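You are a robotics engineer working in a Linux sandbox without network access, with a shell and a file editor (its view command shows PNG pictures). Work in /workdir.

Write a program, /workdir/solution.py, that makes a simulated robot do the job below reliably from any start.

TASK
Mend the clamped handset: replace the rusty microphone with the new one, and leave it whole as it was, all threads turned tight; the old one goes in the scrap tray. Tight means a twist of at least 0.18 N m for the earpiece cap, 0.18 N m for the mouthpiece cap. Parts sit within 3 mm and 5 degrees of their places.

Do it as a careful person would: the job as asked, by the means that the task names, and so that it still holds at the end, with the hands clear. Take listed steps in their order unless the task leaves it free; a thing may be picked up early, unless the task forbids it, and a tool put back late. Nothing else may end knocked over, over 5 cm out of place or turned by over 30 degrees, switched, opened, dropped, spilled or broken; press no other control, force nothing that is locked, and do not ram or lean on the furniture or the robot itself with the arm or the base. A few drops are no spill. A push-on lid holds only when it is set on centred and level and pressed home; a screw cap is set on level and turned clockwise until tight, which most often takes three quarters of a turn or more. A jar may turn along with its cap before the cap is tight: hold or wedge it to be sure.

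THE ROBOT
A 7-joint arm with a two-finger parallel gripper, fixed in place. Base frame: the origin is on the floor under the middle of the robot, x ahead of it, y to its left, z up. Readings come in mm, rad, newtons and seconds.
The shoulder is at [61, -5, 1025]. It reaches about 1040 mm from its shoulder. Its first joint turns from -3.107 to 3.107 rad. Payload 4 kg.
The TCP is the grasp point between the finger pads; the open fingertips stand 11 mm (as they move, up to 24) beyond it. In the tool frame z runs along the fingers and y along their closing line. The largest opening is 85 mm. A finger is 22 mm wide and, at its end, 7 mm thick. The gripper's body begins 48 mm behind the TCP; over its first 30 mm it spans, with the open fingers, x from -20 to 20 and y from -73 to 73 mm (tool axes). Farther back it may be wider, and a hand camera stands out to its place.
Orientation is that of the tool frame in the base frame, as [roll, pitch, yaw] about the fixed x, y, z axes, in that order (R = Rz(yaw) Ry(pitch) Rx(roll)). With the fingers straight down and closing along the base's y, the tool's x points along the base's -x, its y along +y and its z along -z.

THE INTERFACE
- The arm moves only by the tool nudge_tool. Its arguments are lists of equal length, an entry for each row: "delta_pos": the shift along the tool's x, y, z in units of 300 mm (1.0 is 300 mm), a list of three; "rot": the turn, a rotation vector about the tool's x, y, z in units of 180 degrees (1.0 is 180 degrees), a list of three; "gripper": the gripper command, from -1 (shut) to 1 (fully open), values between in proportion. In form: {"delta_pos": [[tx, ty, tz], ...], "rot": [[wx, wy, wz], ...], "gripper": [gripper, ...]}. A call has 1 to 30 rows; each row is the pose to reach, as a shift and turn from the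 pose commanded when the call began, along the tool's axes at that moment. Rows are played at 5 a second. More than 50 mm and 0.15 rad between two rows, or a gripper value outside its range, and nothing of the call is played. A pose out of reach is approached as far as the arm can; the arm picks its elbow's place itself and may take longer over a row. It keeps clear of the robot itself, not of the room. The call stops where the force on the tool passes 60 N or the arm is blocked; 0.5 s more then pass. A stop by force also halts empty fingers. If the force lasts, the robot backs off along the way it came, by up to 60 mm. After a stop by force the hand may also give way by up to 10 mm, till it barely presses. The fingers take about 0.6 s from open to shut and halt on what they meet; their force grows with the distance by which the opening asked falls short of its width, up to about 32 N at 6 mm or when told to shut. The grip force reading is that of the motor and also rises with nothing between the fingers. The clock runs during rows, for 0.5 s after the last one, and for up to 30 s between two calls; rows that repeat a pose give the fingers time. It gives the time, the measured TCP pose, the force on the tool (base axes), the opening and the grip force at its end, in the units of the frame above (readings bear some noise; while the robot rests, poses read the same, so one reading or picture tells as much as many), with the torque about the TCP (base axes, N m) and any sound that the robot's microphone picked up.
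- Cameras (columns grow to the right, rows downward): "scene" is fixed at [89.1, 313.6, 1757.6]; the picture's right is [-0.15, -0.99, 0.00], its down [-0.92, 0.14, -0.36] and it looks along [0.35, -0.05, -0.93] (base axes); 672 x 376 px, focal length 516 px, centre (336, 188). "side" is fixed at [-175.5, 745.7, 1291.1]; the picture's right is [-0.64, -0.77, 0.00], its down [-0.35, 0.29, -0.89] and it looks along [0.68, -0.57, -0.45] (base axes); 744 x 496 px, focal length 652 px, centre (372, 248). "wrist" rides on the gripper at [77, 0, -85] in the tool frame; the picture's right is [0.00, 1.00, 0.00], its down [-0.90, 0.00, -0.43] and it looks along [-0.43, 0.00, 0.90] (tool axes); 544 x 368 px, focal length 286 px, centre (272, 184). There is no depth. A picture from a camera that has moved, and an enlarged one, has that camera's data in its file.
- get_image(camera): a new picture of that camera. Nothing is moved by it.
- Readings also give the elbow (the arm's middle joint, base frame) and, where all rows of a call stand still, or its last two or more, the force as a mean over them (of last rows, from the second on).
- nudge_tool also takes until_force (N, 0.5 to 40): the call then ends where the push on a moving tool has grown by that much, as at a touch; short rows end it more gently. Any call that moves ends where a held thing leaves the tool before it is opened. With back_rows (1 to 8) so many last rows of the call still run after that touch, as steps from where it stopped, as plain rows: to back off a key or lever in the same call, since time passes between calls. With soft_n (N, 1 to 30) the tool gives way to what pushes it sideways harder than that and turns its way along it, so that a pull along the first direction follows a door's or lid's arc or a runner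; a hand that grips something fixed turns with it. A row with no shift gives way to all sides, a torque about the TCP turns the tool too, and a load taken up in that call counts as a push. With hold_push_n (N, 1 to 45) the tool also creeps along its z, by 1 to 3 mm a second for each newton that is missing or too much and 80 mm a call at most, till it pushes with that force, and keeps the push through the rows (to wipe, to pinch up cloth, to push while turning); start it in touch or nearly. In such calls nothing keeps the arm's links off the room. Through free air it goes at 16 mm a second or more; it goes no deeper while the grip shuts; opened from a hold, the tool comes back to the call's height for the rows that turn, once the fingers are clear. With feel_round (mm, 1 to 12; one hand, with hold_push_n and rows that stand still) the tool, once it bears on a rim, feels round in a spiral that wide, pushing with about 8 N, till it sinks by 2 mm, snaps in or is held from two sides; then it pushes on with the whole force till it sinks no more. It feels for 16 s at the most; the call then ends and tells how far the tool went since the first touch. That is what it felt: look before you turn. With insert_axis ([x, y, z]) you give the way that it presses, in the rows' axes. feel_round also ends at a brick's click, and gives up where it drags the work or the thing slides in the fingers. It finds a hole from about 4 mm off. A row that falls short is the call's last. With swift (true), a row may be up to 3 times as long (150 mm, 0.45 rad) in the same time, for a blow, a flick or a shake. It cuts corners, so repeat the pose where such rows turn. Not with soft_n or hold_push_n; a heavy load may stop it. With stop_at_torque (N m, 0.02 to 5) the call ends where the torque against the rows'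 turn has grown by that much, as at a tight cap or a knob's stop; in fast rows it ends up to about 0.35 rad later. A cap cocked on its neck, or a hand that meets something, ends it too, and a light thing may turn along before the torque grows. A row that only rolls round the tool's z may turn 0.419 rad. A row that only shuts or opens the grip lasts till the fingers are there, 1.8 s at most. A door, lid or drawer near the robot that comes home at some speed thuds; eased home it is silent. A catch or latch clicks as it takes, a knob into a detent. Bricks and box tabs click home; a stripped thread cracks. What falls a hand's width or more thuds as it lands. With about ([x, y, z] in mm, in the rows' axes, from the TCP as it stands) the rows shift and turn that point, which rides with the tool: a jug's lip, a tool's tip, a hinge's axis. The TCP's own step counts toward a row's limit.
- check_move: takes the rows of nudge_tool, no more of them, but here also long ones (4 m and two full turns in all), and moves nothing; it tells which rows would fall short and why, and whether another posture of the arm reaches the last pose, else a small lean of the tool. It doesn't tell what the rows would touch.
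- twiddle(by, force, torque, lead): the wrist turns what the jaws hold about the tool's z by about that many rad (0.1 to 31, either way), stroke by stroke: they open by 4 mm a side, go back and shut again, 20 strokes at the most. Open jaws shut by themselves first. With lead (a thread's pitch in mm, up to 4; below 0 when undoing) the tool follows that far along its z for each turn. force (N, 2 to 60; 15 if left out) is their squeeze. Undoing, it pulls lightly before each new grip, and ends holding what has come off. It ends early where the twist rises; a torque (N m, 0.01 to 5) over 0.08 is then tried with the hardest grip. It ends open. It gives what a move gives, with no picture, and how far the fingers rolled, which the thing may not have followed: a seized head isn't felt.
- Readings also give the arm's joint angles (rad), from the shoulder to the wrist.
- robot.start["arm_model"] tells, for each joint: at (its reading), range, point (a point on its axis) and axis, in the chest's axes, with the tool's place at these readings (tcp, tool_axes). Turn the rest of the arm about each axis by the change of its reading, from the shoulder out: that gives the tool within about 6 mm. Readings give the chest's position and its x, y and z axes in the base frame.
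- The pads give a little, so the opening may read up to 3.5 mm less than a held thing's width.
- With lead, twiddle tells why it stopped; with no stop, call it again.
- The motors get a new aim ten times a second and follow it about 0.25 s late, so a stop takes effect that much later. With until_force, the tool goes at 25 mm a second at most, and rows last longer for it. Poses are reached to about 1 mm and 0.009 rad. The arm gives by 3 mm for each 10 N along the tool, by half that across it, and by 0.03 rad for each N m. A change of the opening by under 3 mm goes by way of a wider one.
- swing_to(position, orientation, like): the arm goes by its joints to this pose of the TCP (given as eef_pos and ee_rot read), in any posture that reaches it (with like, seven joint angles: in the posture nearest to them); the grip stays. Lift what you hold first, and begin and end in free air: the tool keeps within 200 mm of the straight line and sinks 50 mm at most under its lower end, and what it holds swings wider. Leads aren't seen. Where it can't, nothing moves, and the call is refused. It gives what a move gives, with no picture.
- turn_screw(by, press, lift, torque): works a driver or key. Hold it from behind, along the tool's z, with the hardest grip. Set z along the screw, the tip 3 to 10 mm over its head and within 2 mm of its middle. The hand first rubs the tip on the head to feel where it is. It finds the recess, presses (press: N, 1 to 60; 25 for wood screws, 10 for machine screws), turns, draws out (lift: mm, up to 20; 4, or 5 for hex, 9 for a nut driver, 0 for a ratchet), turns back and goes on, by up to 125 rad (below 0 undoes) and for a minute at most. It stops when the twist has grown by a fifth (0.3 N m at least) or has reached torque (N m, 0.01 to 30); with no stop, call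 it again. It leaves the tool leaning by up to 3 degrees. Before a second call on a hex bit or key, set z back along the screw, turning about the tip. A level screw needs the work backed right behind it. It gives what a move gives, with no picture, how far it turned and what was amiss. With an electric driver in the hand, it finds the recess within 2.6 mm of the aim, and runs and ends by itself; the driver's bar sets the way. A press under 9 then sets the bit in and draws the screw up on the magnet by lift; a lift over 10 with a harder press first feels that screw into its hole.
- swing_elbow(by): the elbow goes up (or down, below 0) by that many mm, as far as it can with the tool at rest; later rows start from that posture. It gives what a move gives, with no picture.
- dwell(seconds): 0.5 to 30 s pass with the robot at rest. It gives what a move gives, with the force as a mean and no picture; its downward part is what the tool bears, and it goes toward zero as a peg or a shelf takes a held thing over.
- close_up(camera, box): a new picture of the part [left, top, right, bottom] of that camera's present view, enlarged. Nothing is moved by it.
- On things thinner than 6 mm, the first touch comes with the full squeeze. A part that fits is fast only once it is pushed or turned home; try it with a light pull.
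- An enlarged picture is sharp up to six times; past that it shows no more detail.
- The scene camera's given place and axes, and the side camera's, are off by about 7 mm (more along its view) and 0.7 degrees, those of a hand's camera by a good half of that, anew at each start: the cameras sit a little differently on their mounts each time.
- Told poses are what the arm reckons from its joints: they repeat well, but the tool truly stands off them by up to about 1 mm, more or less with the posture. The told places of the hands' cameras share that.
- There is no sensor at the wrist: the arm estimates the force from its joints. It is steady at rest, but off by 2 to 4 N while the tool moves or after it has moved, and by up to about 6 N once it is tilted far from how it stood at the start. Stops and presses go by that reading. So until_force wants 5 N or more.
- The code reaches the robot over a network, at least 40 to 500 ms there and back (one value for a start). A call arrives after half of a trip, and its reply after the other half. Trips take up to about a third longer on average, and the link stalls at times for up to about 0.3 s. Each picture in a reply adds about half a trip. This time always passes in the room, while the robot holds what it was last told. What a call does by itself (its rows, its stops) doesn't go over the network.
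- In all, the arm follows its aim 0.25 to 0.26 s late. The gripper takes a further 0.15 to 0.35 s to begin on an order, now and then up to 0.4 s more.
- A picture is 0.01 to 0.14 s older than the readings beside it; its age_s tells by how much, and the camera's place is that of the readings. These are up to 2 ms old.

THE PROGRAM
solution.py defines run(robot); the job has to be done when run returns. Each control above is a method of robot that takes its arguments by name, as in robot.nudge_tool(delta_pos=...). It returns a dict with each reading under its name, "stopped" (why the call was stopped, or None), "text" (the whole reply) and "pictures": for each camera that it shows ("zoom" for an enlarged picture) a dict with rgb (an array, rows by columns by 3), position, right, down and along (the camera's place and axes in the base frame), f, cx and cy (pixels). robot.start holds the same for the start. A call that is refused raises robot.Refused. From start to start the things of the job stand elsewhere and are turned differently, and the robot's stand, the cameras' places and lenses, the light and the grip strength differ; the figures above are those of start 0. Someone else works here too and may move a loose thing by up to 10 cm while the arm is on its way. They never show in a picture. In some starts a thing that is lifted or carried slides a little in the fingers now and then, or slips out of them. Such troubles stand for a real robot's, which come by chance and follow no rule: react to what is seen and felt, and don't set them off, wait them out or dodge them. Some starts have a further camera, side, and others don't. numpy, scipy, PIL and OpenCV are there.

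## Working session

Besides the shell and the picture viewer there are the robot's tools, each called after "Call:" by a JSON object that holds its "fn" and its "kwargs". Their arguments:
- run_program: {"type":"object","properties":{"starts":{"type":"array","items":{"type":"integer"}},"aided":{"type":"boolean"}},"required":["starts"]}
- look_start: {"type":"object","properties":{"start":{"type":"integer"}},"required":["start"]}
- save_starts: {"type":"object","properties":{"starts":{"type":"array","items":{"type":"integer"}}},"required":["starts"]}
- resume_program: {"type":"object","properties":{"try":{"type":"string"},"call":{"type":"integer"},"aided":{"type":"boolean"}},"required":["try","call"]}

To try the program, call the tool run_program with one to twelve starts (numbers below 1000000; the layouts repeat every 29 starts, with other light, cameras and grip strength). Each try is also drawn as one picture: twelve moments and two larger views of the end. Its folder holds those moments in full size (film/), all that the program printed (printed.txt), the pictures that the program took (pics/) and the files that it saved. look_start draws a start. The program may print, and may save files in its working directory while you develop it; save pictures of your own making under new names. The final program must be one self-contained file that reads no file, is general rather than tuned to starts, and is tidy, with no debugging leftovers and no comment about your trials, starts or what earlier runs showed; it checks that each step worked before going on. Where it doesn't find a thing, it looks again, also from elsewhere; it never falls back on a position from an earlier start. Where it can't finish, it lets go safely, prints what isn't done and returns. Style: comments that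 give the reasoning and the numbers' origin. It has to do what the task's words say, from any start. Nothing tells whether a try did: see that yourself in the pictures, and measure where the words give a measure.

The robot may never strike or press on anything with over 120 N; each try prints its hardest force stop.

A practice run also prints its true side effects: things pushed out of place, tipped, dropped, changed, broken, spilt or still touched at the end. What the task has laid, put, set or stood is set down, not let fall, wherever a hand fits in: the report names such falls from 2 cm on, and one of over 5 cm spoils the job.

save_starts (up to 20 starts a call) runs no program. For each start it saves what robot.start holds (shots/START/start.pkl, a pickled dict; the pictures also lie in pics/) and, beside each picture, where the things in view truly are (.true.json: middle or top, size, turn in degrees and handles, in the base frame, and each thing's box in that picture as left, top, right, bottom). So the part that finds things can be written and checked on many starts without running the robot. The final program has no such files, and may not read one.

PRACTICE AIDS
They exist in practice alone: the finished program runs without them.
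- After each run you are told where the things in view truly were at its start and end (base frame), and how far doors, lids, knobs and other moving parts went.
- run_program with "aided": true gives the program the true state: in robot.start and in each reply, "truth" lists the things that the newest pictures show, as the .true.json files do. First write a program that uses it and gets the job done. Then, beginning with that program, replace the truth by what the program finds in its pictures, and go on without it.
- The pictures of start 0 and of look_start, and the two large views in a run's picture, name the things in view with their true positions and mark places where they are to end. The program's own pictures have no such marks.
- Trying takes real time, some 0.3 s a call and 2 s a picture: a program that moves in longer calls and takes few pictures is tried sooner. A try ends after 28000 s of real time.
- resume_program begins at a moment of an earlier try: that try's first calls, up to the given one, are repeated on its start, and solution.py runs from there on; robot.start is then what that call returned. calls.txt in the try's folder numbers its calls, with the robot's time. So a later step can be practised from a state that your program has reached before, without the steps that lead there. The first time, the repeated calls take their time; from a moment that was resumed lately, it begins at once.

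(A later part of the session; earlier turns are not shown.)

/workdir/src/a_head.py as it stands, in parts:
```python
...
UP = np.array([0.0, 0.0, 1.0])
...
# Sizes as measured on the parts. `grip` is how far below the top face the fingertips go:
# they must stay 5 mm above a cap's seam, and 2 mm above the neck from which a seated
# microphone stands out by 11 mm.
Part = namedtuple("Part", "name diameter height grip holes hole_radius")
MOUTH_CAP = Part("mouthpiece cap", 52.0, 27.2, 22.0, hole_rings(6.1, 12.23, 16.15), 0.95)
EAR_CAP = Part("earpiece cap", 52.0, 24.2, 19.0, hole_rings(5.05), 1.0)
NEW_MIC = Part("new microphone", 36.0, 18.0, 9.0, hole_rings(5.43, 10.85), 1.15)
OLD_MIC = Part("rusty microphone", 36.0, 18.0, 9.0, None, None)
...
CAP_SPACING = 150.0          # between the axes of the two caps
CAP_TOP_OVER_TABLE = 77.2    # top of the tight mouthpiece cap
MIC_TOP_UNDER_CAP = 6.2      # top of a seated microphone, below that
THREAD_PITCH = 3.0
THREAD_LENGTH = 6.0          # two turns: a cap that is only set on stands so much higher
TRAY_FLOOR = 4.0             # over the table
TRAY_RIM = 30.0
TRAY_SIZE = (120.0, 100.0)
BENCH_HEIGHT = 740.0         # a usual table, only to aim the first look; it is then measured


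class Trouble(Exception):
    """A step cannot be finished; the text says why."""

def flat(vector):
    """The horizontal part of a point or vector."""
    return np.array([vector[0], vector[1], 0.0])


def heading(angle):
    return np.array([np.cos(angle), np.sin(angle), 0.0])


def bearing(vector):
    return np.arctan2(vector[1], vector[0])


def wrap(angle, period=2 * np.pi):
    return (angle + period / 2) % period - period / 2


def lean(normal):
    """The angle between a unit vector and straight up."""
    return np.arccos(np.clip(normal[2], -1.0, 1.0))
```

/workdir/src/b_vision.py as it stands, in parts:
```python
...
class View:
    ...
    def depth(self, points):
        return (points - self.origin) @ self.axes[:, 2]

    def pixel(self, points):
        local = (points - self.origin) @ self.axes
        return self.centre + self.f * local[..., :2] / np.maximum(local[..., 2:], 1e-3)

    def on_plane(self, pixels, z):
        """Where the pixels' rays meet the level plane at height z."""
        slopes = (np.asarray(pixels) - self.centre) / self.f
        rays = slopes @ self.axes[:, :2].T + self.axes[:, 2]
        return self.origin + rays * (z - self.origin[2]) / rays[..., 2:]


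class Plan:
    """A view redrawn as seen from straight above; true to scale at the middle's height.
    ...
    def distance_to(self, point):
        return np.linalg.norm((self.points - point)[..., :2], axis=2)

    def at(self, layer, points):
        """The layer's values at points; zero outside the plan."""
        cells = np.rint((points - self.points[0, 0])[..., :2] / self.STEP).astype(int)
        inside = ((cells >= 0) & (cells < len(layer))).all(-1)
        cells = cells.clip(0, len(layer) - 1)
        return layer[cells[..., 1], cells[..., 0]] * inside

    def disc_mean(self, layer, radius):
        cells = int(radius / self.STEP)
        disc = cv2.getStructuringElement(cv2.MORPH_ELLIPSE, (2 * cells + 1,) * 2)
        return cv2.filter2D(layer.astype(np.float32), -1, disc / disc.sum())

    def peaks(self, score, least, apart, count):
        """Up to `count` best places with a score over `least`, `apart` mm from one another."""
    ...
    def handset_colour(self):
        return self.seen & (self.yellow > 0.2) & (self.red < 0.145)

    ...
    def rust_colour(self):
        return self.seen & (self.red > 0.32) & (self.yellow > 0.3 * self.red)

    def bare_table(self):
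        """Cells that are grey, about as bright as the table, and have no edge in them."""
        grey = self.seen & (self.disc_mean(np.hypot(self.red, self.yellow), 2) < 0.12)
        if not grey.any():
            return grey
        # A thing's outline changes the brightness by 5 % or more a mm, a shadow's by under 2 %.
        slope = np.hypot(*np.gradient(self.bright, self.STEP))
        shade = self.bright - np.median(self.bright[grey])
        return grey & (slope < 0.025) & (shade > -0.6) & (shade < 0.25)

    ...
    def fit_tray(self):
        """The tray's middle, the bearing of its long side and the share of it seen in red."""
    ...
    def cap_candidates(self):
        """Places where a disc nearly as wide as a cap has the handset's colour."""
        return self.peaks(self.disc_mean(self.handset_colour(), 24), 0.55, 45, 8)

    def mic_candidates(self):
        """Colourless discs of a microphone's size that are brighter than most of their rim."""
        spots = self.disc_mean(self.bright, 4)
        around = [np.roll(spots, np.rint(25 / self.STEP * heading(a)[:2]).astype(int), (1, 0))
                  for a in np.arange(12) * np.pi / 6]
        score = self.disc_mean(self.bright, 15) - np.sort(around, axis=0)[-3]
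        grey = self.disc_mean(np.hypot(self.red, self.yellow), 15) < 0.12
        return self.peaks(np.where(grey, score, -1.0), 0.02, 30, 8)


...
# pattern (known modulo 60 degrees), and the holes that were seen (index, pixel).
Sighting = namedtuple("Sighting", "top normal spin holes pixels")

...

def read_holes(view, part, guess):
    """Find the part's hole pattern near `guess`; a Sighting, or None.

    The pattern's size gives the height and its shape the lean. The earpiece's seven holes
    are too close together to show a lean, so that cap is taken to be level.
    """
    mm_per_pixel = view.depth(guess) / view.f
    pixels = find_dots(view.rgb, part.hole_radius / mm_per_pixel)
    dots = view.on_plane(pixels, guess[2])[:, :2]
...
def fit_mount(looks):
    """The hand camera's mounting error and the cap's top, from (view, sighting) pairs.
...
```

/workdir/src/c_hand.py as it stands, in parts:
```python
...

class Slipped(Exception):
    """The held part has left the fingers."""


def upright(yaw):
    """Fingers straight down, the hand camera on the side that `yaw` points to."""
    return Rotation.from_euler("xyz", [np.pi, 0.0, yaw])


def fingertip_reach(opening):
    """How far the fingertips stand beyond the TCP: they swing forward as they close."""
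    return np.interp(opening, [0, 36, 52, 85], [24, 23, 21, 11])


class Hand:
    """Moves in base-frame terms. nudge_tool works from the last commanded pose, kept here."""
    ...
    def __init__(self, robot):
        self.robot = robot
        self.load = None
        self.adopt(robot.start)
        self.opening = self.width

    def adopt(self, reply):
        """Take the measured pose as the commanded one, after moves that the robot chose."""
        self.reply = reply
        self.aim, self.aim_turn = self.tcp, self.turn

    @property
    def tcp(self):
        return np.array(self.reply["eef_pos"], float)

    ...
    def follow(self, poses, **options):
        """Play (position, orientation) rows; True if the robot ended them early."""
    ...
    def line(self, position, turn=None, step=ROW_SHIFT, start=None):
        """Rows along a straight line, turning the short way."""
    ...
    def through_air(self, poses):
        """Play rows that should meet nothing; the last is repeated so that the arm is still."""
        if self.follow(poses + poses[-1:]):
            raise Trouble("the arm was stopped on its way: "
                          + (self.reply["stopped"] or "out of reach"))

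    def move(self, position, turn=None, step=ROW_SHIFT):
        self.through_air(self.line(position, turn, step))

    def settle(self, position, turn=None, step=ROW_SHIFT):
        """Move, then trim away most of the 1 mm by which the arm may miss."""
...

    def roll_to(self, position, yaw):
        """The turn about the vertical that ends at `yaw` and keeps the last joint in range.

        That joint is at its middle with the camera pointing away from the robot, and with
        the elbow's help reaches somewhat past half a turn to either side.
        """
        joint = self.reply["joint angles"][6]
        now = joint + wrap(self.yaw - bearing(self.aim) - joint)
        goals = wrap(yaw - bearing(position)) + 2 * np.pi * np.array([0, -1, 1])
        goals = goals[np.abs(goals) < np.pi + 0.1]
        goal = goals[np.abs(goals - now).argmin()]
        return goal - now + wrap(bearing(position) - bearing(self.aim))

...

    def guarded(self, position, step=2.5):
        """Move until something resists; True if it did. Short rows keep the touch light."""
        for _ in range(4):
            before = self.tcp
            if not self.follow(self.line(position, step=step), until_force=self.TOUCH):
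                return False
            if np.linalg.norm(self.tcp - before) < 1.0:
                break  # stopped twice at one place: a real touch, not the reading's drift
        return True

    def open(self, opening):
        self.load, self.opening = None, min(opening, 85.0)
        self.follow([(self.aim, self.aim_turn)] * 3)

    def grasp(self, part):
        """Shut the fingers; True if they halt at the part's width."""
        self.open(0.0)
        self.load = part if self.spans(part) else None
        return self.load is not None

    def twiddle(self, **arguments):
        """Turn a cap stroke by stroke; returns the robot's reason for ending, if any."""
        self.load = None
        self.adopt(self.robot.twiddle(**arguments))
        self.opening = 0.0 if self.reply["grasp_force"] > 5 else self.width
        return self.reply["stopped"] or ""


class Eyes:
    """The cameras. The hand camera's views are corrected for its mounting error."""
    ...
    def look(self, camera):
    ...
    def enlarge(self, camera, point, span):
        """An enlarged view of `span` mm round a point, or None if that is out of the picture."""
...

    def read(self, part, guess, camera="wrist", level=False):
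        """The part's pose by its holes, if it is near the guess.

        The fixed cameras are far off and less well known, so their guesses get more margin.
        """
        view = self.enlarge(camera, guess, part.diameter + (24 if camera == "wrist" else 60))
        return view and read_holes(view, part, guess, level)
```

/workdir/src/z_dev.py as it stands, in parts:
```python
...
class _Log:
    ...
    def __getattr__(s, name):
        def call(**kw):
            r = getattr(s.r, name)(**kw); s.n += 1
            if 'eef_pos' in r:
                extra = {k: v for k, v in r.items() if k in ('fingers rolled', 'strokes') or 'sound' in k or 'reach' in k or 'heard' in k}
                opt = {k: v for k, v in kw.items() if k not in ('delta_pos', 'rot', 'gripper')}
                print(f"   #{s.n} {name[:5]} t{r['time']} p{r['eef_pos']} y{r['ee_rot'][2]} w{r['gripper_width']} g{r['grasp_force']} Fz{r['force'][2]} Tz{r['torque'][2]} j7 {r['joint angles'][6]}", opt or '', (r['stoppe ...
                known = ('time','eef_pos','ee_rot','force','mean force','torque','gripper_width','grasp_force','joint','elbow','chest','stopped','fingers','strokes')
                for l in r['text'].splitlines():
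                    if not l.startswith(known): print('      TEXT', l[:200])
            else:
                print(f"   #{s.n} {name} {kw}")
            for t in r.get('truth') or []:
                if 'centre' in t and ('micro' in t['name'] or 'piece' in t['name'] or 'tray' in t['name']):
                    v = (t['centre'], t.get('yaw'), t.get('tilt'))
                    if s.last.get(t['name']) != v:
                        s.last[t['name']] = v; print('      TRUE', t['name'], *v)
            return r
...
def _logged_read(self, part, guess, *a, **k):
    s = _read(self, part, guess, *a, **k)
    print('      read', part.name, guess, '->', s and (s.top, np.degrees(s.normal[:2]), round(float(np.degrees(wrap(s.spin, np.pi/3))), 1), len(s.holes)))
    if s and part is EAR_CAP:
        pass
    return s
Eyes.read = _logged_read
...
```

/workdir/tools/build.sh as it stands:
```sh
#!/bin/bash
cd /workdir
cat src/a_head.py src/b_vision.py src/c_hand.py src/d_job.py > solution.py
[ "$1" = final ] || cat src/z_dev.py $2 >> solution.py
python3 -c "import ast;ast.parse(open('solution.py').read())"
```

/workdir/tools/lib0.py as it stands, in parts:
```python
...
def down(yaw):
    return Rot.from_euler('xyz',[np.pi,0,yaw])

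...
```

```bash
cd /workdir && python3 - <<'E'
p='src/c_hand.py'
s=open(p).read()
s=s.replace('''        self.adopt(robot.start)
        self.opening = self.width
''','''        self.adopt(robot.start)
        self.opening = self.width
        model = robot.start["arm_model"]
        base, shoulder, _, elbow, _, wrist, _ = np.array(model["point"])
        self.shoulder = robot.start["chest position"] + flat(base) + shoulder[2] * UP
        self.hand_length = np.linalg.norm(model["tcp"] - wrist)
        # 9 mm short of the stretched arm, which leaves room for small corrections.
        self.arm_length = np.linalg.norm(elbow - shoulder) + np.linalg.norm(wrist - elbow) - 9.0
''')
a=s.index('    def roll_to'); b=s.index('    def guarded')
s=s[:a]+'''    def stance(self, position, yaw):
        """Upright, or leaning outward as little as it takes to reach a far place."""
        outward = heading(bearing(position - self.shoulder))
        for tilt in np.arange(0.0, 0.6, 0.01):
            wrist = position + self.hand_length * (np.cos(tilt) * UP - np.sin(tilt) * outward)
            if np.linalg.norm(wrist - self.shoulder) < self.arm_length:
                break
        return Rotation.from_rotvec(tilt * np.cross(outward, UP)) * upright(yaw)

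    @property
    def twist(self):
        """How far the camera is turned from pointing away from the robot.

        The last joint is then at its middle; with the elbow's help it reaches somewhat past
        half a turn to either side, and its reading tells which side this is.
        """
        joint = self.reply["joint angles"][6]
        return joint + wrap(self.yaw - bearing(self.aim) - joint)

    def easy_yaw(self, position):
        """The yaw at a place that needs the least turning of the wrist."""
        return bearing(position) + np.clip(self.twist, -2.9, 2.9)

    def roll_to(self, position, yaw):
        """The turn about the vertical that ends at `yaw` and keeps the last joint in range."""
        goals = wrap(yaw - bearing(position)) + 2 * np.pi * np.array([0, -1, 1])
        goals = goals[np.abs(goals) < np.pi + 0.1]
        goal = goals[np.abs(goals - self.twist).argmin()]
        return goal - self.twist + wrap(bearing(position) - bearing(self.aim))

    def travel(self, position, yaw, clear):
        """Go to a place: up to height `clear`, across while turning, then down."""
        roll, start_yaw = self.roll_to(position, yaw), self.yaw
        lifted = flat(self.aim) + max(clear, self.aim[2]) * UP
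        over = flat(position) + max(clear, position[2]) * UP
        poses = self.line(lifted, self.stance(lifted, start_yaw))
        legs = int(abs(roll) / 1.5) + 1  # in legs, since a long turn is not the short way
        for share in np.arange(1, legs + 1) / legs:
            point = lifted + (over - lifted) * share
            poses += self.line(point, self.stance(point, start_yaw + roll * share), start=poses[-1])
        if over[2] > position[2]:
            poses += self.line(position, self.stance(position, yaw), start=poses[-1])
        self.through_air(poses)

'''+s[b:]
s=s.replace('''            if not self.follow(self.line(position, step=step), until_force=self.TOUCH):
                return False
''','''            if not self.follow(self.line(position, step=step), until_force=self.TOUCH):
                return np.linalg.norm(self.tcp - position) > 2.0  # held back, if only lightly
''')
s=s.replace('''camera="wrist", level=False):''','''camera="wrist"):''').replace("read_holes(view, part, guess, level)","read_holes(view, part, guess)")
open(p,'w').write(s)

p='src/b_vision.py'
s=open(p).read()
s=s.replace("self.red > 0.32) & (self.yellow > 0.3 * self.red)","self.red > 0.26) & (self.yellow > 0.3 * self.red)")
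s=s.replace('''        # A thing's outline changes the brightness by 5 % or more a mm, a shadow's by under 2 %.
''','''        # A thing's outline changes the brightness by 5 % or more a mm, a shadow's by up to 3 %.
''').replace("(slope < 0.025) & (shade > -0.6) & (shade < 0.25)","(slope < 0.04) & (shade > -0.6) & (shade < 0.45)")
s=s.replace('''    def mic_candidates(self):''','''    def rust_candidates(self):
        """Rust-coloured discs of a microphone's size: a whole one scores 0.68, a band 0.3."""
        rust = self.rust_colour()
        return self.peaks(self.disc_mean(rust, 18) - self.disc_mean(rust, 32), 0.33, 40, 3)

    def mic_candidates(self):''')
open(p,'w').write(s)

p='src/a_head.py'
s=open(p).read()
s=s.replace('''# they must stay 5 mm above a cap's seam, and 2 mm above the neck from which a seated
# microphone stands out by 11 mm.''','''# they stay 5 mm above a cap's seam. A seated microphone stands 11 mm out of the neck, so the
# old one is taken 2 mm above the neck, and the new one is let go as the fingertips reach it.''')
s=s.replace('NEW_MIC = Part("new microphone", 36.0, 18.0, 9.0,','NEW_MIC = Part("new microphone", 36.0, 18.0, 11.0,')
open(p,'w').write(s)
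p='src/z_dev.py'
s=open(p).read()
s=s.replace('''    if s and part is EAR_CAP:
        pass
''','')
open(p,'w').write(s)
E
cat > src/d_job.py <<'E'

# ---------------------------------------------------------------------------- the bench

class Bench:
    """Finds out, and keeps up to date, where things are."""

    def __init__(self, hand, eyes):
        self.hand, self.eyes = hand, eyes
        self.table = BENCH_HEIGHT
        self.mouth = self.ear = None  # the tops of the tight caps
        self.tray = self.tray_yaw = None  # the middle of its floor, the bearing of its long side
        self.plan = self.free = None  # a grid round the handset, and where its table is bare
        self.places = {}  # where each part's top was last known to be

    @property
    def seat(self):
        """The top of a seated microphone."""
        return self.mouth - MIC_TOP_UNDER_CAP * UP

    def on_table(self, place, height=0.0):
        return flat(place) + (self.table + height) * UP

    # ---- getting about

    def go(self, place, yaw=None, height=None):
        """Bring the hand over a place, by default at the height for carrying.

        There a held part, which reaches up to 35 mm below the TCP, clears the caps by 15 mm.
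        The empty hand makes long turns 50 mm higher, where its camera swings clear of the
        leaflet, which leans back.
        """
        hand = self.hand
        yaw = hand.easy_yaw(place) if yaw is None else yaw
        carrying = self.table + CAP_TOP_OVER_TABLE + 50.0
        wide = not hand.load and abs(hand.roll_to(place, yaw)) > 0.7
        hand.travel(flat(place) + (height or carrying) * UP, yaw, carrying + 50.0 * wide)

    def side_yaw(self, place):
        """Camera to one side as seen from the robot, whichever side is the shorter turn."""
        return min((bearing(place) + side * np.pi / 2 for side in (-1, 1)),
                   key=lambda yaw: abs(self.hand.roll_to(place, yaw)))

    def overlook(self, place):
        """Go 340 mm over the table, well above the leaflet, to look down on a place.

        With the camera pointing away from the robot, the fingers hide only what is nearer
        to the robot, and the picture's long side runs along the table.
        """
        self.go(place, bearing(place), self.table + 340.0)

    def lookouts(self, near):
        """Views in which to search for something, from the cheapest to the most roundabout."""
        for camera in ["wrist"] + self.eyes.fixed:
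            yield camera, self.eyes.look(camera)
        for sideways, outward in ((0.0, 0.0), (0.0, -130.0), (0.4, -40.0), (-0.4, -40.0),
                                  (0.0, 130.0), (0.8, 0.0), (-0.8, 0.0)):
            distance = np.clip(np.linalg.norm(near[:2]) + outward, 330.0, 760.0)
            self.overlook(distance * heading(bearing(near) + sideways))
            for camera in ("wrist", "scene"):  # the arm now hides another part of the scene
                yield camera, self.eyes.look(camera)

    def measure(self, part, guess):
        """Read a part's holes from close by. Glare can hide them, so if need be turn a little."""
        hand = self.hand
        seen = self.eyes.read(part, guess)
        if not seen:
            hand.move(hand.aim, Rotation.from_rotvec(-np.copysign(0.5, hand.twist) * UP)
                      * hand.aim_turn)
            seen = self.eyes.read(part, guess)
        return seen

    # ---- the handset

    def find_mouthpiece(self):
        """The mouthpiece cap is the disc of the handset's colour that has 37 holes."""
        scene = self.eyes.first["scene"]
        middle = scene.on_plane(scene.centre, BENCH_HEIGHT + CAP_TOP_OVER_TABLE)
        for camera, view in self.lookouts(middle):
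            for guess in Plan(view, middle, 600).cap_candidates():
                seen = self.eyes.read(MOUTH_CAP, guess, camera, margin=30.0)
                # The leaflet's drawings of it are smaller, so seem far away, and are aslant.
                if not seen or abs(seen.top[2] - guess[2]) > 80 or lean(seen.normal) > 0.4:
                    continue
                self.go(seen.top, self.side_yaw(seen.top), seen.top[2] + 150.0)
                seen = self.eyes.read(MOUTH_CAP, seen.top, margin=45.0)
                if seen:
                    return seen.top
                break  # the hand has moved, so this view's other guesses are out of date
        raise Trouble("the handset was not found")

    def measure_mouthpiece(self, top):
        """Find the cap exactly, and with it the table's height and the hand camera's error.

        Opposite sides tell the camera's sideways error, two leans its error along the
        fingers, and two distances its error in aim.
        """
        hand, yaw, looks = self.hand, self.side_yaw(top), []
        self.table = top[2] - CAP_TOP_OVER_TABLE
        for side, distance, tilt in ((0, 110, 0.0), (0, 55, 0.3), (0, 55, -0.3), (0, 55, 0.0),
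                                     (np.pi, 55, 0.0), (np.pi, 110, 0.0)):
            if abs(wrap(yaw + side - hand.yaw)) > 1.0:
                self.go(top, yaw + side)
            turn = (hand.stance(top + distance * UP, yaw + side)
                    * Rotation.from_rotvec([0.0, tilt, 0.0]))
            hand.move(top - turn.apply([0.0, 0.0, distance]), turn)
            view = self.eyes.enlarge("wrist", top, 76)
            seen = view and read_holes(view, MOUTH_CAP, top)
            if seen:
                looks.append((view, seen))
        if len(looks) < 5:
            raise Trouble("the mouthpiece cap was not seen well enough")
        error, self.mouth, misfit = fit_mount(looks)
        if misfit > 0.6:  # it is about 0.1 mm
            raise Trouble("the views of the mouthpiece cap do not agree")
        self.eyes.mount_error = error
        self.table = self.mouth[2] - CAP_TOP_OVER_TABLE
        self.places = {MOUTH_CAP.name: self.mouth, OLD_MIC.name: self.seat}

    def find_earpiece(self):
        """It is where the handset's colour fills a disc at the right distance."""
        level = self.mouth - (MOUTH_CAP.height - EAR_CAP.height) * UP
        ring = level + CAP_SPACING * np.array([heading(a) for a in np.radians(range(0, 360, 2))])
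        for camera, view in self.lookouts(self.mouth):
            plan = Plan(view, level, 220)
            guess = ring[plan.at(plan.disc_mean(plan.handset_colour(), 28), ring).argmax()]
            if self.eyes.read(EAR_CAP, guess, camera):
                self.ear = self.places[EAR_CAP.name] = guess
                return
        raise Trouble("the earpiece cap was not found")

    # ---- loose things

    def see_tray(self, view, near, reach):
        """Update the tray's place from a view; returns the share of it that was seen."""
        middle, yaw, share = Plan(view, self.on_table(near, TRAY_RIM), reach).fit_tray()
        if share > 0.2:
            self.tray, self.tray_yaw = self.on_table(middle, TRAY_FLOOR), yaw
        return share

    def find_tray(self):
        for _, view in self.lookouts(self.mouth):
            if self.see_tray(view, self.mouth, 500) > 0.7:
                return
        raise Trouble("the scrap tray was not found")

    def beyond_tray(self, points):
        """How far points lie outside the tray's walls; below zero inside."""
        axes = np.column_stack([heading(self.tray_yaw), heading(self.tray_yaw + np.pi / 2)])
        return (np.abs((points - self.tray) @ axes) - np.array(TRAY_SIZE) / 2).max(-1)

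    def see_rust(self, view, near, reach):
        """The rusty microphone has no clear holes: it is told by its colour, taken to lie flat."""
        for spot in Plan(view, near - OLD_MIC.height / 2 * UP, reach).rust_candidates():
            if np.linalg.norm(view.pixel(spot) - view.pixel(self.seat)) < (
                    12 * view.f / view.depth(self.seat)):
                return Sighting(self.seat)
            height = self.table + OLD_MIC.height + TRAY_FLOOR * (self.beyond_tray(spot) < 0)
            middle = view.on_plane(view.pixel(spot), height - OLD_MIC.height / 2)
            return Sighting(flat(middle) + height * UP)
        return None

    def search(self, part):
        """Search the table round the place where a part was last; note its rough place."""
        near = self.on_table(self.places.get(part.name, self.mouth), part.height)
        for camera, view in self.lookouts(near):
            if part is OLD_MIC:
                sightings = [self.see_rust(view, near, 250)]
            else:
                plan = Plan(view, near, 450)
                guesses = plan.mic_candidates() if part is NEW_MIC else plan.cap_candidates()
                sightings = (self.eyes.read(part, guess, camera) for guess in guesses)
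            for seen in sightings:
                # It may lie on the handset; a drawing on the leaflet is steeper or seems far.
                if seen and -40 < seen.top[2] - near[2] < 90 and lean(seen.normal) < 0.6:
                    self.places[part.name] = seen.top
                    return
        raise Trouble(f"the {part.name} was not found")

    def locate(self, part):
        """Go over a part and measure it from there, searching if it is not where it was."""
        for _ in range(TRIES):
            place = self.places[part.name]
            # The leaflet stands on the far side: keep the camera away from there.
            self.go(place, self.side_yaw(place) if abs(self.hand.twist) < 1.0 else None)
            if part is OLD_MIC:
                seen = self.see_rust(self.eyes.look("wrist"), place, 70)
            else:
                seen = self.measure(part, place)
            if not seen:
                self.search(part)
                continue
            self.places[part.name] = seen.top
            if np.linalg.norm((seen.top - place)[:2]) < 20:
                return seen
        raise Trouble(f"the {part.name} could not be measured")

    # ---- free room

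    def survey(self):
        """Enter what the hand camera sees into the map of the bare table."""
        self.plan = Plan(self.eyes.look("wrist"), self.on_table(self.mouth), 400)
        self.free = np.where(self.plan.seen, self.plan.bare_table(),
                             False if self.free is None else self.free)

    def room_by_layout(self, points):
        """Distance from points to the handset and to the tray's walls."""
        axis = flat(self.ear - self.mouth) / CAP_SPACING
        offsets = (points - self.mouth) * (1, 1, 0)
        beside = offsets - (offsets @ axis).clip(0, CAP_SPACING)[..., None] * axis
        return np.minimum(np.linalg.norm(beside, axis=-1) - MOUTH_CAP.diameter / 2,
                          np.abs(self.beyond_tray(points)))

    def parking_spot(self):
        """A bare place for the cap: roomy, near the mouthpiece and rather toward the robot."""
        plan = self.plan
        # The fingers will need room round the new microphone, too.
        room = plan.room(self.free & (plan.distance_to(self.places[NEW_MIC.name]) > 45))
        # Only bare patches that reach the handset's board are surely this table.
        patches = cv2.connectedComponents((room > 6).astype(np.uint8))[1]
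        by_board = (plan.distance_to((self.mouth + self.ear) / 2) < 75) & (patches > 0)
        room *= np.isin(patches, patches[by_board])
        outward = (plan.points - self.mouth) @ heading(bearing(self.mouth))
        score = np.minimum(room, 75) - 0.08 * plan.distance_to(self.mouth) - 0.1 * outward.clip(0)
        # The opened fingers need 42 mm; closer than 330 mm the arm would be cramped.
        score[(room < 42) | (plan.distance_to(np.zeros(3)) < 330)] = -np.inf
        if not np.isfinite(score.max()):
            raise Trouble("there is no room to put the cap down")
        return plan.points[np.unravel_index(score.argmax(), score.shape)]

    def roomy_yaw(self, part, place, failed=()):
        """The hand's turn that leaves the fingers most room beside a part on the table."""
        hand, plan = self.hand, self.plan
        own = plan.distance_to(place) < part.diameter / 2 + 14  # with its side and its shadow
        room = plan.room(self.free | own)
        reach = np.arange(part.diameter / 2 + 12, part.diameter / 2 + 40, 4.0)  # finger's bulk

        def merit(yaw):
            closing = hand.stance(place + 40 * UP, yaw).apply([0.0, 1.0, 0.0])
            fingers = place + np.concatenate([reach, -reach])[:, None] * closing
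            return (min(plan.at(room, fingers).min(), 25.0)
                    + min(self.room_by_layout(fingers).min(), 25.0)
                    - 8 * max(0.0, np.cos(yaw - bearing(place)))  # camera toward the leaflet
                    - 150 * abs(closing[2])  # a leaning hand must still close level
                    - 2 * abs(hand.roll_to(place, yaw))
                    - 30 * sum(abs(wrap(yaw - other, np.pi)) < 0.4 for other in failed))

        return max(hand.easy_yaw(place) + np.radians(np.arange(0, 360, 10)), key=merit)


# ---------------------------------------------------------------------------- the job

class Job:
    TIGHT = 0.35  # N m: about twice the 0.18 asked, and half of what the fingers can apply

    def __init__(self, robot):
        self.hand = Hand(robot)
        self.eyes = Eyes(robot, self.hand)
        self.bench = Bench(self.hand, self.eyes)
        self.hold = None  # the held part's top and normal, in the tool's axes

    # ---- picking up and setting down

    def over_neck(self, top):
        return np.linalg.norm((top - self.bench.mouth)[:2]) < 6

    def grip(self, part, seen, yaw):
        """Lower the open fingers round a part and shut them; True if they hold it."""
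        hand = self.hand
        reach = fingertip_reach(part.diameter)
        hand.opening = part.diameter + 22
        # From here the fingertips are 10 mm over the part, and all of it is in view.
        self.bench.go(seen.top, yaw, seen.top[2] + reach + 10)
        if part is not OLD_MIC:
            again = self.bench.measure(part, seen.top)
            if not again or np.linalg.norm(again.top - seen.top) > 6:
                return False
            seen = again
        point = seen.top - part.grip * UP - hand.aim_turn.apply([0.0, 0.0, reach])
        if not hand.guarded(point + 2 * UP, step=4.0):
            hand.settle(point)
        elif hand.tcp[2] < point[2] + part.grip - 5:
            hand.move(hand.aim + 2 * UP)  # a finger is on something, but deep enough to hold
        else:
            return False
        if not hand.grasp(part):
            hand.open(part.diameter + 22)
            return False
        back = hand.turn.inv()
        self.hold = back.apply(seen.top - hand.tcp) * (1, 0, 1), back.apply(seen.normal)
        return True

    def pick_up(self, part, seen, yaw):
        """Grip a part and lift it, unscrewing it if it is the cap on its neck; True if held."""
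        hand = self.hand
        if not self.grip(part, seen, yaw):
            return False
        if self.over_neck(seen.top):
            if part is MOUTH_CAP:
                # Two turns and some to spare; it ends by itself once the cap is off.
                hand.twiddle(by=-20.0, lead=-THREAD_PITCH, force=20.0)
                if not hand.grasp(part):
                    hand.open(85.0)
                    return False
            if hand.guarded(hand.aim + 16 * UP, step=4.0):  # it is still caught
                self.let_go()
                return False
        return True

    def held_top(self):
        """Look where the held part is, as it may have slid; its top in the base frame."""
        hand = self.hand
        top = hand.tcp + hand.turn.apply(self.hold[0])
        seen = hand.load is not OLD_MIC and self.eyes.read(hand.load, top)
        if not seen:
            return top
        self.hold = hand.turn.inv().apply(seen.top - hand.tcp), hand.turn.inv().apply(seen.normal)
        return seen.top

    def lower(self, top, start):
        """Level the held part `start` mm above the place for its top, then lower it to a touch.

        Returns how much higher than that place it has stopped.
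        """
        hand, miss = self.hand, np.zeros(3)
        self.held_top()
        for _ in range(4):
            levelling = Rotation.align_vectors([UP], [hand.aim_turn.apply(self.hold[1])])[0]
            turn = levelling * hand.aim_turn
            goal = top + start * UP - turn.apply(self.hold[0])
            hand.move(goal + miss, turn, step=25.0)
            error = top + start * UP - self.held_top()
            miss += 0.7 * (goal - hand.tcp)
            # The seat leaves 1.5 mm of play; elsewhere a few millimetres do not matter.
            if (np.linalg.norm(error[:2]) < (0.6 if self.over_neck(top) else 3.0)
                    and lean(hand.turn.apply(self.hold[1])) < 0.02):
                break
        hand.guarded(hand.aim - (start + 7) * UP)
        return (self.held_top() - top)[2]

    def let_go(self):
        """Open a little, so as to sweep nothing aside, and rise clear."""
        hand, part = self.hand, self.hand.load
        self.bench.places[part.name] = hand.tcp + hand.turn.apply(self.hold[0])
        hand.open(part.diameter + 14)
        hand.move(hand.aim + (part.grip + 12) * UP, step=15.0)

    def bring(self, part, is_there, put_there, yaw_on_neck=None):
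        """Look at a part, carry it to its place and look again, until it is seen to be there."""
        hand, bench, failed = self.hand, self.bench, []
        for _ in range(2 * TRIES):
            try:
                if not hand.load:
                    seen = bench.locate(part)
                    if is_there(seen):
                        return seen
                    if self.over_neck(seen.top):
                        yaw = bench.side_yaw(seen.top) if yaw_on_neck is None else yaw_on_neck
                    else:
                        bench.survey()
                        yaw = bench.roomy_yaw(part, seen.top, failed)
                    if not self.pick_up(part, seen, yaw):
                        failed.append(yaw)
                        continue
                put_there()
            except Slipped as slip:
                print(f"{slip}; looking for it")
                bench.places[part.name] = bench.on_table(hand.tcp, part.height)
                bench.go(hand.tcp)
                hand.open(85.0)
        raise Trouble(f"the {part.name} could not be brought to its place")

    def put_on_table(self):
        """Set the held part down on a bare spot, if that is still bare on arrival."""
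        bench, part = self.bench, self.hand.load
        spot = bench.parking_spot()
        bench.go(spot, bench.roomy_yaw(part, spot))
        bench.survey()
        if bench.plan.at(bench.plan.room(bench.free), spot) > part.diameter / 2 + 10:
            if self.lower(spot + part.height * UP, TRAY_RIM + 3) < 6:
                self.let_go()
            else:  # it has met something that the map does not show
                bench.free &= bench.plan.distance_to(spot) > part.diameter / 2

    def put_in_tray(self):
        """Set the held part down in the tray, once that is seen where it was expected."""
        hand, bench = self.hand, self.bench
        expected = bench.tray
        # The camera, not the hand, goes over the tray; the fingers open along its long side.
        yaw = hand.yaw + wrap(bench.tray_yaw + np.pi / 2 - hand.yaw, np.pi)
        bench.go(expected - 40 * heading(yaw), yaw)
        share = bench.see_tray(self.eyes.look("wrist"), expected, 220)
        if share < 0.2:
            bench.find_tray()
        elif share > 0.5 and np.linalg.norm(bench.tray - expected) < 20:
            bench.go(bench.tray, yaw)
            # The rim is 26 mm over the floor; a slide in the fingers explains up to 10 mm.
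            if self.lower(bench.tray + OLD_MIC.height * UP, TRAY_RIM) < 15:
                self.let_go()

    def put_on_neck(self, top, start):
        """Lower the held part onto the handset; let go if it comes within 3 mm of its height."""
        self.bench.go(top)
        if self.lower(top, start) < 3:
            self.let_go()

    def tighten(self, cap):
        """Turn a cap until a fresh grip meets the full twist at once; its pose afterwards."""
        hand, bench = self.hand, self.bench
        for _ in range(TRIES):
            seen = bench.locate(cap)
            if not self.grip(cap, seen, bench.side_yaw(seen.top)):
                continue
            # A little over the thread's two turns; a cap that is tight gives by under 0.3 rad.
            why = hand.twiddle(by=16.0, lead=THREAD_PITCH, force=15.0, torque=self.TIGHT)
            firm = "torque asked for" in why and hand.reply["fingers rolled"] < 0.5
            hand.open(cap.diameter + 14)
            if firm:
                return bench.locate(cap)
        raise Trouble(f"the {cap.name} does not get tight")

    # ---- the steps

    def look_round(self):
        hand, bench = self.hand, self.bench
        hand.opening = 85.0
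        bench.measure_mouthpiece(bench.find_mouthpiece())
        bench.overlook(bench.mouth)
        bench.survey()
        bench.find_earpiece()
        # Nearer to the robot, to see the table's front as well.
        bench.overlook((bench.mouth + bench.ear) / 2 - 90 * heading(bearing(bench.mouth)))
        bench.survey()
        bench.find_tray()
        bench.search(NEW_MIC)

    def remove_cap(self):
        bench = self.bench

        def parked(seen):
            """Flat on the table, and not so near the new microphone as to hinder the fingers."""
            return (abs(seen.top[2] - bench.table - MOUTH_CAP.height) < 2.5
                    and np.linalg.norm(seen.top - bench.places[NEW_MIC.name]) > 65)

        bench.parking_spot()  # there must be room before the cap comes off
        self.bring(MOUTH_CAP, parked, self.put_on_table)

    def scrap_old_mic(self):
        bench = self.bench

        def in_tray(seen):
            bench.see_tray(self.eyes.look("wrist"), bench.tray, 220)
            return bench.beyond_tray(seen.top) < -OLD_MIC.diameter / 4

        # Take it at the yaw that suits the tray, which spares a turn with it in the fingers.
        outward = bearing(bench.tray)
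        yaw = outward + wrap(bench.tray_yaw + np.pi / 2 - outward, np.pi)
        self.bring(OLD_MIC, in_tray, self.put_in_tray, yaw)

    def seat_new_mic(self):
        seat = self.bench.seat
        # It goes 7 mm deep into the neck, so 11 mm up it is still 4 mm clear.
        self.bring(NEW_MIC, lambda seen: sits_at(seen, seat, 2.2, 1.5),
                   lambda: self.put_on_neck(seat, 11.0))

    def replace_cap(self):
        bench = self.bench
        rest = bench.mouth + THREAD_LENGTH * UP
        for _ in range(3):
            # Its rim must pass the microphone's top, 15 mm above where the rim comes to rest.
            self.bring(MOUTH_CAP, lambda seen: sits_at(seen, rest, 2.2, 1.2),
                       lambda: self.put_on_neck(rest, 20.0))
            if sits_at(self.tighten(MOUTH_CAP), bench.mouth, 2.0, 1.0):
                return
            # Tight but not down: it has caught askew, so it comes off and is set on afresh.
            seen = bench.locate(MOUTH_CAP)
            self.pick_up(MOUTH_CAP, seen, bench.side_yaw(seen.top))
        raise Trouble("the mouthpiece cap does not go down on its thread")

    def check_earpiece(self):
        self.tighten(EAR_CAP)

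    def withdraw(self):
        """Set down whatever is still held, and take the hand clear."""
        for _ in range(TRIES):
            if self.hand.load:
                self.put_on_table()
        self.bench.go(self.hand.tcp, height=self.bench.table + 230.0)


def sits_at(seen, top, sideways, upward):
    """Whether a part is level (to 2 degrees) with its top within these distances of a place."""
    error = seen.top - top
    return (np.linalg.norm(error[:2]) < sideways and abs(error[2]) < upward
            and lean(seen.normal) < 0.035)


def run(robot):
    job = Job(robot)
    steps = [("find the parts", job.look_round),
             ("take off the mouthpiece cap", job.remove_cap),
             ("put the rusty microphone in the scrap tray", job.scrap_old_mic),
             ("seat the new microphone", job.seat_new_mic),
             ("screw the mouthpiece cap on tight", job.replace_cap),
             ("make sure that the earpiece cap is tight", job.check_earpiece)]
    try:
        while steps:
            steps[0][1]()
            print("Done:", steps.pop(0)[0])
    except (Trouble, robot.Refused) as trouble:
        print(f"Stopped: {trouble}. Not done:", "; ".join(name for name, _ in steps))
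    try:
        job.withdraw()
    except (Trouble, robot.Refused) as trouble:
        print(f"The hand could not withdraw: {trouble}")
E
python3 - <<'E'
p='/workdir/src/a_head.py'
s=open(p).read()
s=s.replace('''it is then measured

''','''it is then measured

TRIES = 5

''')
open(p,'w').write(s)
p='/workdir/src/b_vision.py'
s=open(p).read()
s=s.replace('''Sighting = namedtuple("Sighting", "top normal spin holes pixels")''','''Sighting = namedtuple("Sighting", "top normal spin holes pixels", defaults=(UP, 0.0, (), ()))''')
open(p,'w').write(s)
p='/workdir/src/c_hand.py'
s=open(p).read()
s=s.replace("class Slipped(Exception):","class Slipped(Trouble):")
a=s.index('    def read(self, part')
s=s[:a]+'''    def read(self, part, guess, camera="wrist", margin=12.0):
        """The part's pose by its holes, if it is within about `margin` mm of the guess."""
        if camera != "wrist":
            margin = max(margin, 30.0)  # the fixed cameras are far off and less well known
        view = self.enlarge(camera, guess, part.diameter + 2 * margin)
        return view and read_holes(view, part, guess)
'''
open(p,'w').write(s)
E
cd /workdir; tools/build.sh; python3 -m pyflakes solution.py 2>&1 | head
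```

```text
python3.13: No module named pyflakes
```

Call:
{"fn": "run_program", "kwargs": {"starts": [2,5], "aided": true}}

```text
start 2: the program ran to its end; ended at 359 s after 159 calls; force stops 0; side effects: none; picture: runs/012_start2/film.png
truly, at the start (base frame, mm): new microphone middle [506.0, 419.0, 749.0], turned -170.0 degrees; earpiece cap middle [407.0, 414.0, 802.0], turned -45.0 degrees; mouthpiece cap middle [513.0, 308.0, 803.0], turned -45.0 degrees; scrap tray top [417.0, 196.0, 744.0], turned 111.0 degrees; scrap tray middle [417.0, 196.0, 755.0], turned -69.0 degrees; blue lead middle [87.0, 568.0, 742.0]; blue plug middle [189.0, 631.0, 744.0], turned -45.0 degrees; pocket router middle [272.0, 703.0, 768.0], turned -45.0 degrees; handset leaflet middle [595.0, 539.0, 873.0], turned -42.0 degrees; blue plug middle [150.0, 670.0, 744.0], turned -45.0 degrees
truly, at the end (base frame, mm): new microphone middle [513.0, 307.0, 802.0], turned -163.0 degrees; earpiece cap middle [407.0, 414.0, 802.0], turned -50.0 degrees; mouthpiece cap middle [513.0, 308.0, 803.0], turned -43.0 degrees; rusty microphone middle [417.0, 195.0, 753.0], turned -45.0 degrees; scrap tray top [417.0, 196.0, 744.0], turned 111.0 degrees; handset leaflet middle [595.0, 539.0, 873.0], turned -42.0 degrees; scrap tray middle [417.0, 196.0, 755.0], turned -69.0 degrees; pocket router middle [272.0, 703.0, 768.0], turned -45.0 degrees; blue plug middle [189.0, 631.0, 744.0], turned -45.0 degrees; blue lead middle [87.0, 568.0, 742.0]; blue plug middle [150.0, 670.0, 744.0], turned -45.0 degrees
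-0.1 j7 -1.396 {'by': 16.0, 'lead': 3.0, 'force': 15.0, 'torque': 0.35} the twist at the wrist rose to the torque asked for {'fingers rolled': 0.0, 'strokes': 2}
      TRUE mouthpiece cap [513.0, 308.0, 803.0] -43.0 0
   #142 nudge t326.9 p[512.3, 306.9, 815.4] y-0.996 w66.3 g0.0 Fz0.7 Tz-0.06 j7 -1.396   
   #143 nudge t328.4 p[512.6, 307.1, 867.7] y-0.998 w66.0 g0.0 Fz1.1 Tz-0.26 j7 -1.422   
   #144 close_up {'camera': 'wrist', 'box': [202, 134, 343, 275]}
      read mouthpiece cap [512.13 307.21 817.9 ] -> (array([512.3 , 307.46, 817.39]), array([-0.01,  0.12]), 17.0, 37)
Done: screw the mouthpiece cap on tight
   #145 nudge t330.6 p[408.3, 415.9, 867.6] y-0.744 w66.0 g0.0 Fz0.7 Tz-0.18 j7 -1.487   
   #146 close_up {'camera': 'wrist', 'box': [204, 132, 343, 271]}
      read earpiece cap [408.09 415.11 814.71] -> (array([406.  , 413.14, 814.22]), array([0., 0.]), 14.6, 7)
   #147 nudge t332.7 p[406.3, 413.3, 845.4] y-0.777 w74.4 g0.1 Fz1.1 Tz-0.11 j7 -1.508   
   #148 close_up {'camera': 'wrist', 'box': [194, 145, 352, 303]}
      read earpiece cap [406.   413.14 814.22] -> (array([405.91, 413.21, 814.13]), array([0., 0.]), 14.6, 7)
   #149 nudge t335.1 p[406.5, 413.1, 817.6] y-0.777 w74.1 g0.0 Fz-0.3 Tz-0.15 j7 -1.499 {'until_force': 6.0}  
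   #150 nudge t336.1 p[406.5, 413.2, 816.1] y-0.777 w74.1 g0.1 Fz0.4 Tz-0.12 j7 -1.499   
   #151 nudge t337.2 p[406.5, 413.3, 816.3] y-0.777 w74.1 g0.0 Fz0.1 Tz-0.11 j7 -1.499   
   #152 nudge t338.3 p[405.5, 413.7, 816.2] y-0.777 w74.1 g0.0 Fz-0.2 Tz-0.1 j7 -1.501   
   #153 nudge t339.4 p[405.5, 413.7, 816.2] y-0.777 w74.1 g0.0 Fz-0.1 Tz-0.1 j7 -1.501   
   #154 nudge t341.2 p[405.5, 413.7, 816.4] y-0.777 w52.5 g40.7 Fz0.6 Tz-0.18 j7 -1.501   
   #155 twidd t353.5 p[406.0, 413.5, 815.8] y-0.88 w65.3 g0.2 Fz0.1 Tz-0.13 j7 -1.581 {'by': 16.0, 'lead': 3.0, 'force': 15.0, 'torque': 0.35} the twist at the wrist rose to the torque asked for {'fingers rolled': 0.035, 'strokes': 2}
      TRUE earpiece cap [407.0, 414.0, 802.0] -50.0 0
   #156 nudge t355.3 p[406.0, 413.6, 815.8] y-0.88 w66.0 g0.0 Fz-0.3 Tz-0.08 j7 -1.581   
   #157 nudge t356.8 p[406.1, 413.1, 867.7] y-0.879 w66.0 g0.1 Fz-0.1 Tz-0.19 j7 -1.597   
   #158 close_up {'camera': 'wrist', 'box': [203, 132, 341, 270]}
      read earpiece cap [406.   413.14 814.22] -> (array([406.18, 413.22, 814.44]), array([0., 0.]), 10.1, 7)
Done: make sure that the earpiece cap is tight
   #159 nudge t358.7 p[406.3, 413.1, 971.4] y-0.879 w66.0 g0.1 Fz0.3 Tz-0.14 j7 -1.627

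start 5: the program ran to its end; ended at 207 s after 99 calls; force stops 0; side effects: none; picture: runs/012_start5/film.png
truly, at the start (base frame, mm): new microphone middle [551.0, 212.0, 749.0], turned -1.0 degrees; earpiece cap middle [513.0, 520.0, 802.0], turned -45.0 degrees; mouthpiece cap middle [619.0, 414.0, 803.0], turned -45.0 degrees; scrap tray top [335.0, 478.0, 744.0], turned 115.0 degrees; scrap tray middle [335.0, 478.0, 755.0], turned -65.0 degrees; blue lead middle [193.0, 674.0, 742.0]; green lead middle [105.0, 763.0, 742.0]
truly, at the end (base frame, mm): new microphone middle [551.0, 212.0, 749.0], turned -1.0 degrees; earpiece cap middle [513.0, 520.0, 802.0], turned -45.0 degrees; mouthpiece cap middle [525.0, 328.0, 754.0], turned 24.0 degrees; rusty microphone middle [335.0, 477.0, 753.0], turned -45.0 degrees; scrap tray top [335.0, 478.0, 744.0], turned 115.0 degrees; pocket router middle [378.0, 809.0, 768.0], turned -45.0 degrees; blue plug middle [295.0, 737.0, 744.0], turned -45.0 degrees; travel speaker middle [303.0, 875.0, 775.0], turned -45.0 degrees; blue plug middle [256.0, 776.0, 744.0], turned -45.0 degrees; blue lead middle [193.0, 674.0, 742.0]; green plug middle [207.0, 825.0, 744.0], turned -45.0 degrees; scrap tray middle [335.0, 478.0, 755.0], turned -65.0 degrees; green plug middle [167.0, 865.0, 744.0], turned -45.0 degrees; handset leaflet middle [723.0, 656.0, 873.0], turned -29.0 degrees; green lead middle [105.0, 763.0, 742.0]; television power button middle [761.0, 831.0, 1060.0], slid to -0.0 (shut 0.0, open 2.0)
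truly, parts that move: television power button slides from 0 (shut) to 2 (open) mm: -0 at the start, -0 to -0 on the way, -0 at the end
.0 0
   #70 nudge t171.0 p[333.2, 475.9, 805.4] y0.438 w36.0 g43.1 Fz-0.9 Tz-0.12 j7 -0.658   
      TRUE rusty microphone [334.0, 476.0, 782.0] -45.0 0
   #71 nudge t174.9 p[333.4, 476.5, 776.0] y0.438 w36.0 g43.0 Fz0.9 Tz-0.11 j7 -0.66 {'until_force': 6.0} stopped in row 15: the force on the tool changed by as much as was asked; the commanded po 
      TRUE rusty microphone [334.0, 476.0, 753.0] -45.0 0
   #72 nudge t176.4 p[333.9, 477.7, 775.8] y0.438 w36.0 g43.2 Fz1.0 Tz-0.13 j7 -0.66 {'until_force': 6.0} stopped in row 3: the force on the tool changed by as much as was asked; the commanded pos 
      TRUE rusty microphone [335.0, 478.0, 753.0] -45.0 0
   #73 nudge t177.9 p[333.9, 477.4, 775.7] y0.438 w36.0 g42.4 Fz0.9 Tz-0.17 j7 -0.66 {'until_force': 6.0} stopped in row 3: the force on the tool changed by as much as was asked; the commanded pos 
      TRUE rusty microphone [335.0, 477.0, 753.0] -45.0 0
   #74 nudge t179.8 p[333.9, 477.4, 775.8] y0.438 w50.4 g0.1 Fz0.3 Tz-0.12 j7 -0.66   
   #75 nudge t181.2 p[333.5, 477.6, 796.5] y0.438 w50.4 g0.2 Fz0.0 Tz-0.07 j7 -0.658   
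   #76 nudge t185.1 p[333.9, 477.8, 866.8] y-0.611 w50.4 g0.0 Fz0.7 Tz-0.03 j7 -1.559   
   #77 get_image {'camera': 'wrist'}
   #78 get_image {'camera': 'wrist'}
   #79 get_image {'camera': 'scene'}
   #80 get_image {'camera': 'side'}
   #81 nudge t190.1 p[394.3, 727.6, 867.6] y-0.498 w50.4 g0.1 Fz-0.2 Tz-0.09 j7 -1.611   
   #82 get_image {'camera': 'wrist'}
   #83 get_image {'camera': 'wrist'}
   #84 get_image {'camera': 'scene'}
   #85 nudge t194.6 p[329.9, 493.7, 867.2] y-0.585 w50.4 g0.2 Fz1.2 Tz-0.1 j7 -1.557   
   #86 get_image {'camera': 'wrist'}
   #87 get_image {'camera': 'wrist'}
   #88 get_image {'camera': 'scene'}
   #89 get_image {'camera': 'side'}
   #90 nudge t198.2 p[332.4, 472.6, 867.1] y-0.607 w50.4 g0.2 Fz1.6 Tz-0.05 j7 -1.55   
   #91 get_image {'camera': 'wrist'}
   #92 get_image {'camera': 'wrist'}
   #93 get_image {'camera': 'scene'}
   #94 get_image {'camera': 'side'}
   #95 nudge t203.2 p[396.4, 722.2, 866.3] y-0.499 w50.4 g0.0 Fz1.1 Tz-0.13 j7 -1.606   
   #96 get_image {'camera': 'wrist'}
   #97 get_image {'camera': 'wrist'}
   #98 get_image {'camera': 'scene'}
Stopped: the rusty microphone could not be measured. Not done: put the rusty microphone in the scrap tray; seat the new microphone; screw the mouthpiece cap on tight; make sure that the earpiece cap is tight
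   #99 nudge t206.8 p[396.8, 721.8, 970.0] y-0.493 w50.4 g0.1 Fz1.8 Tz-0.23 j7 -1.597
```

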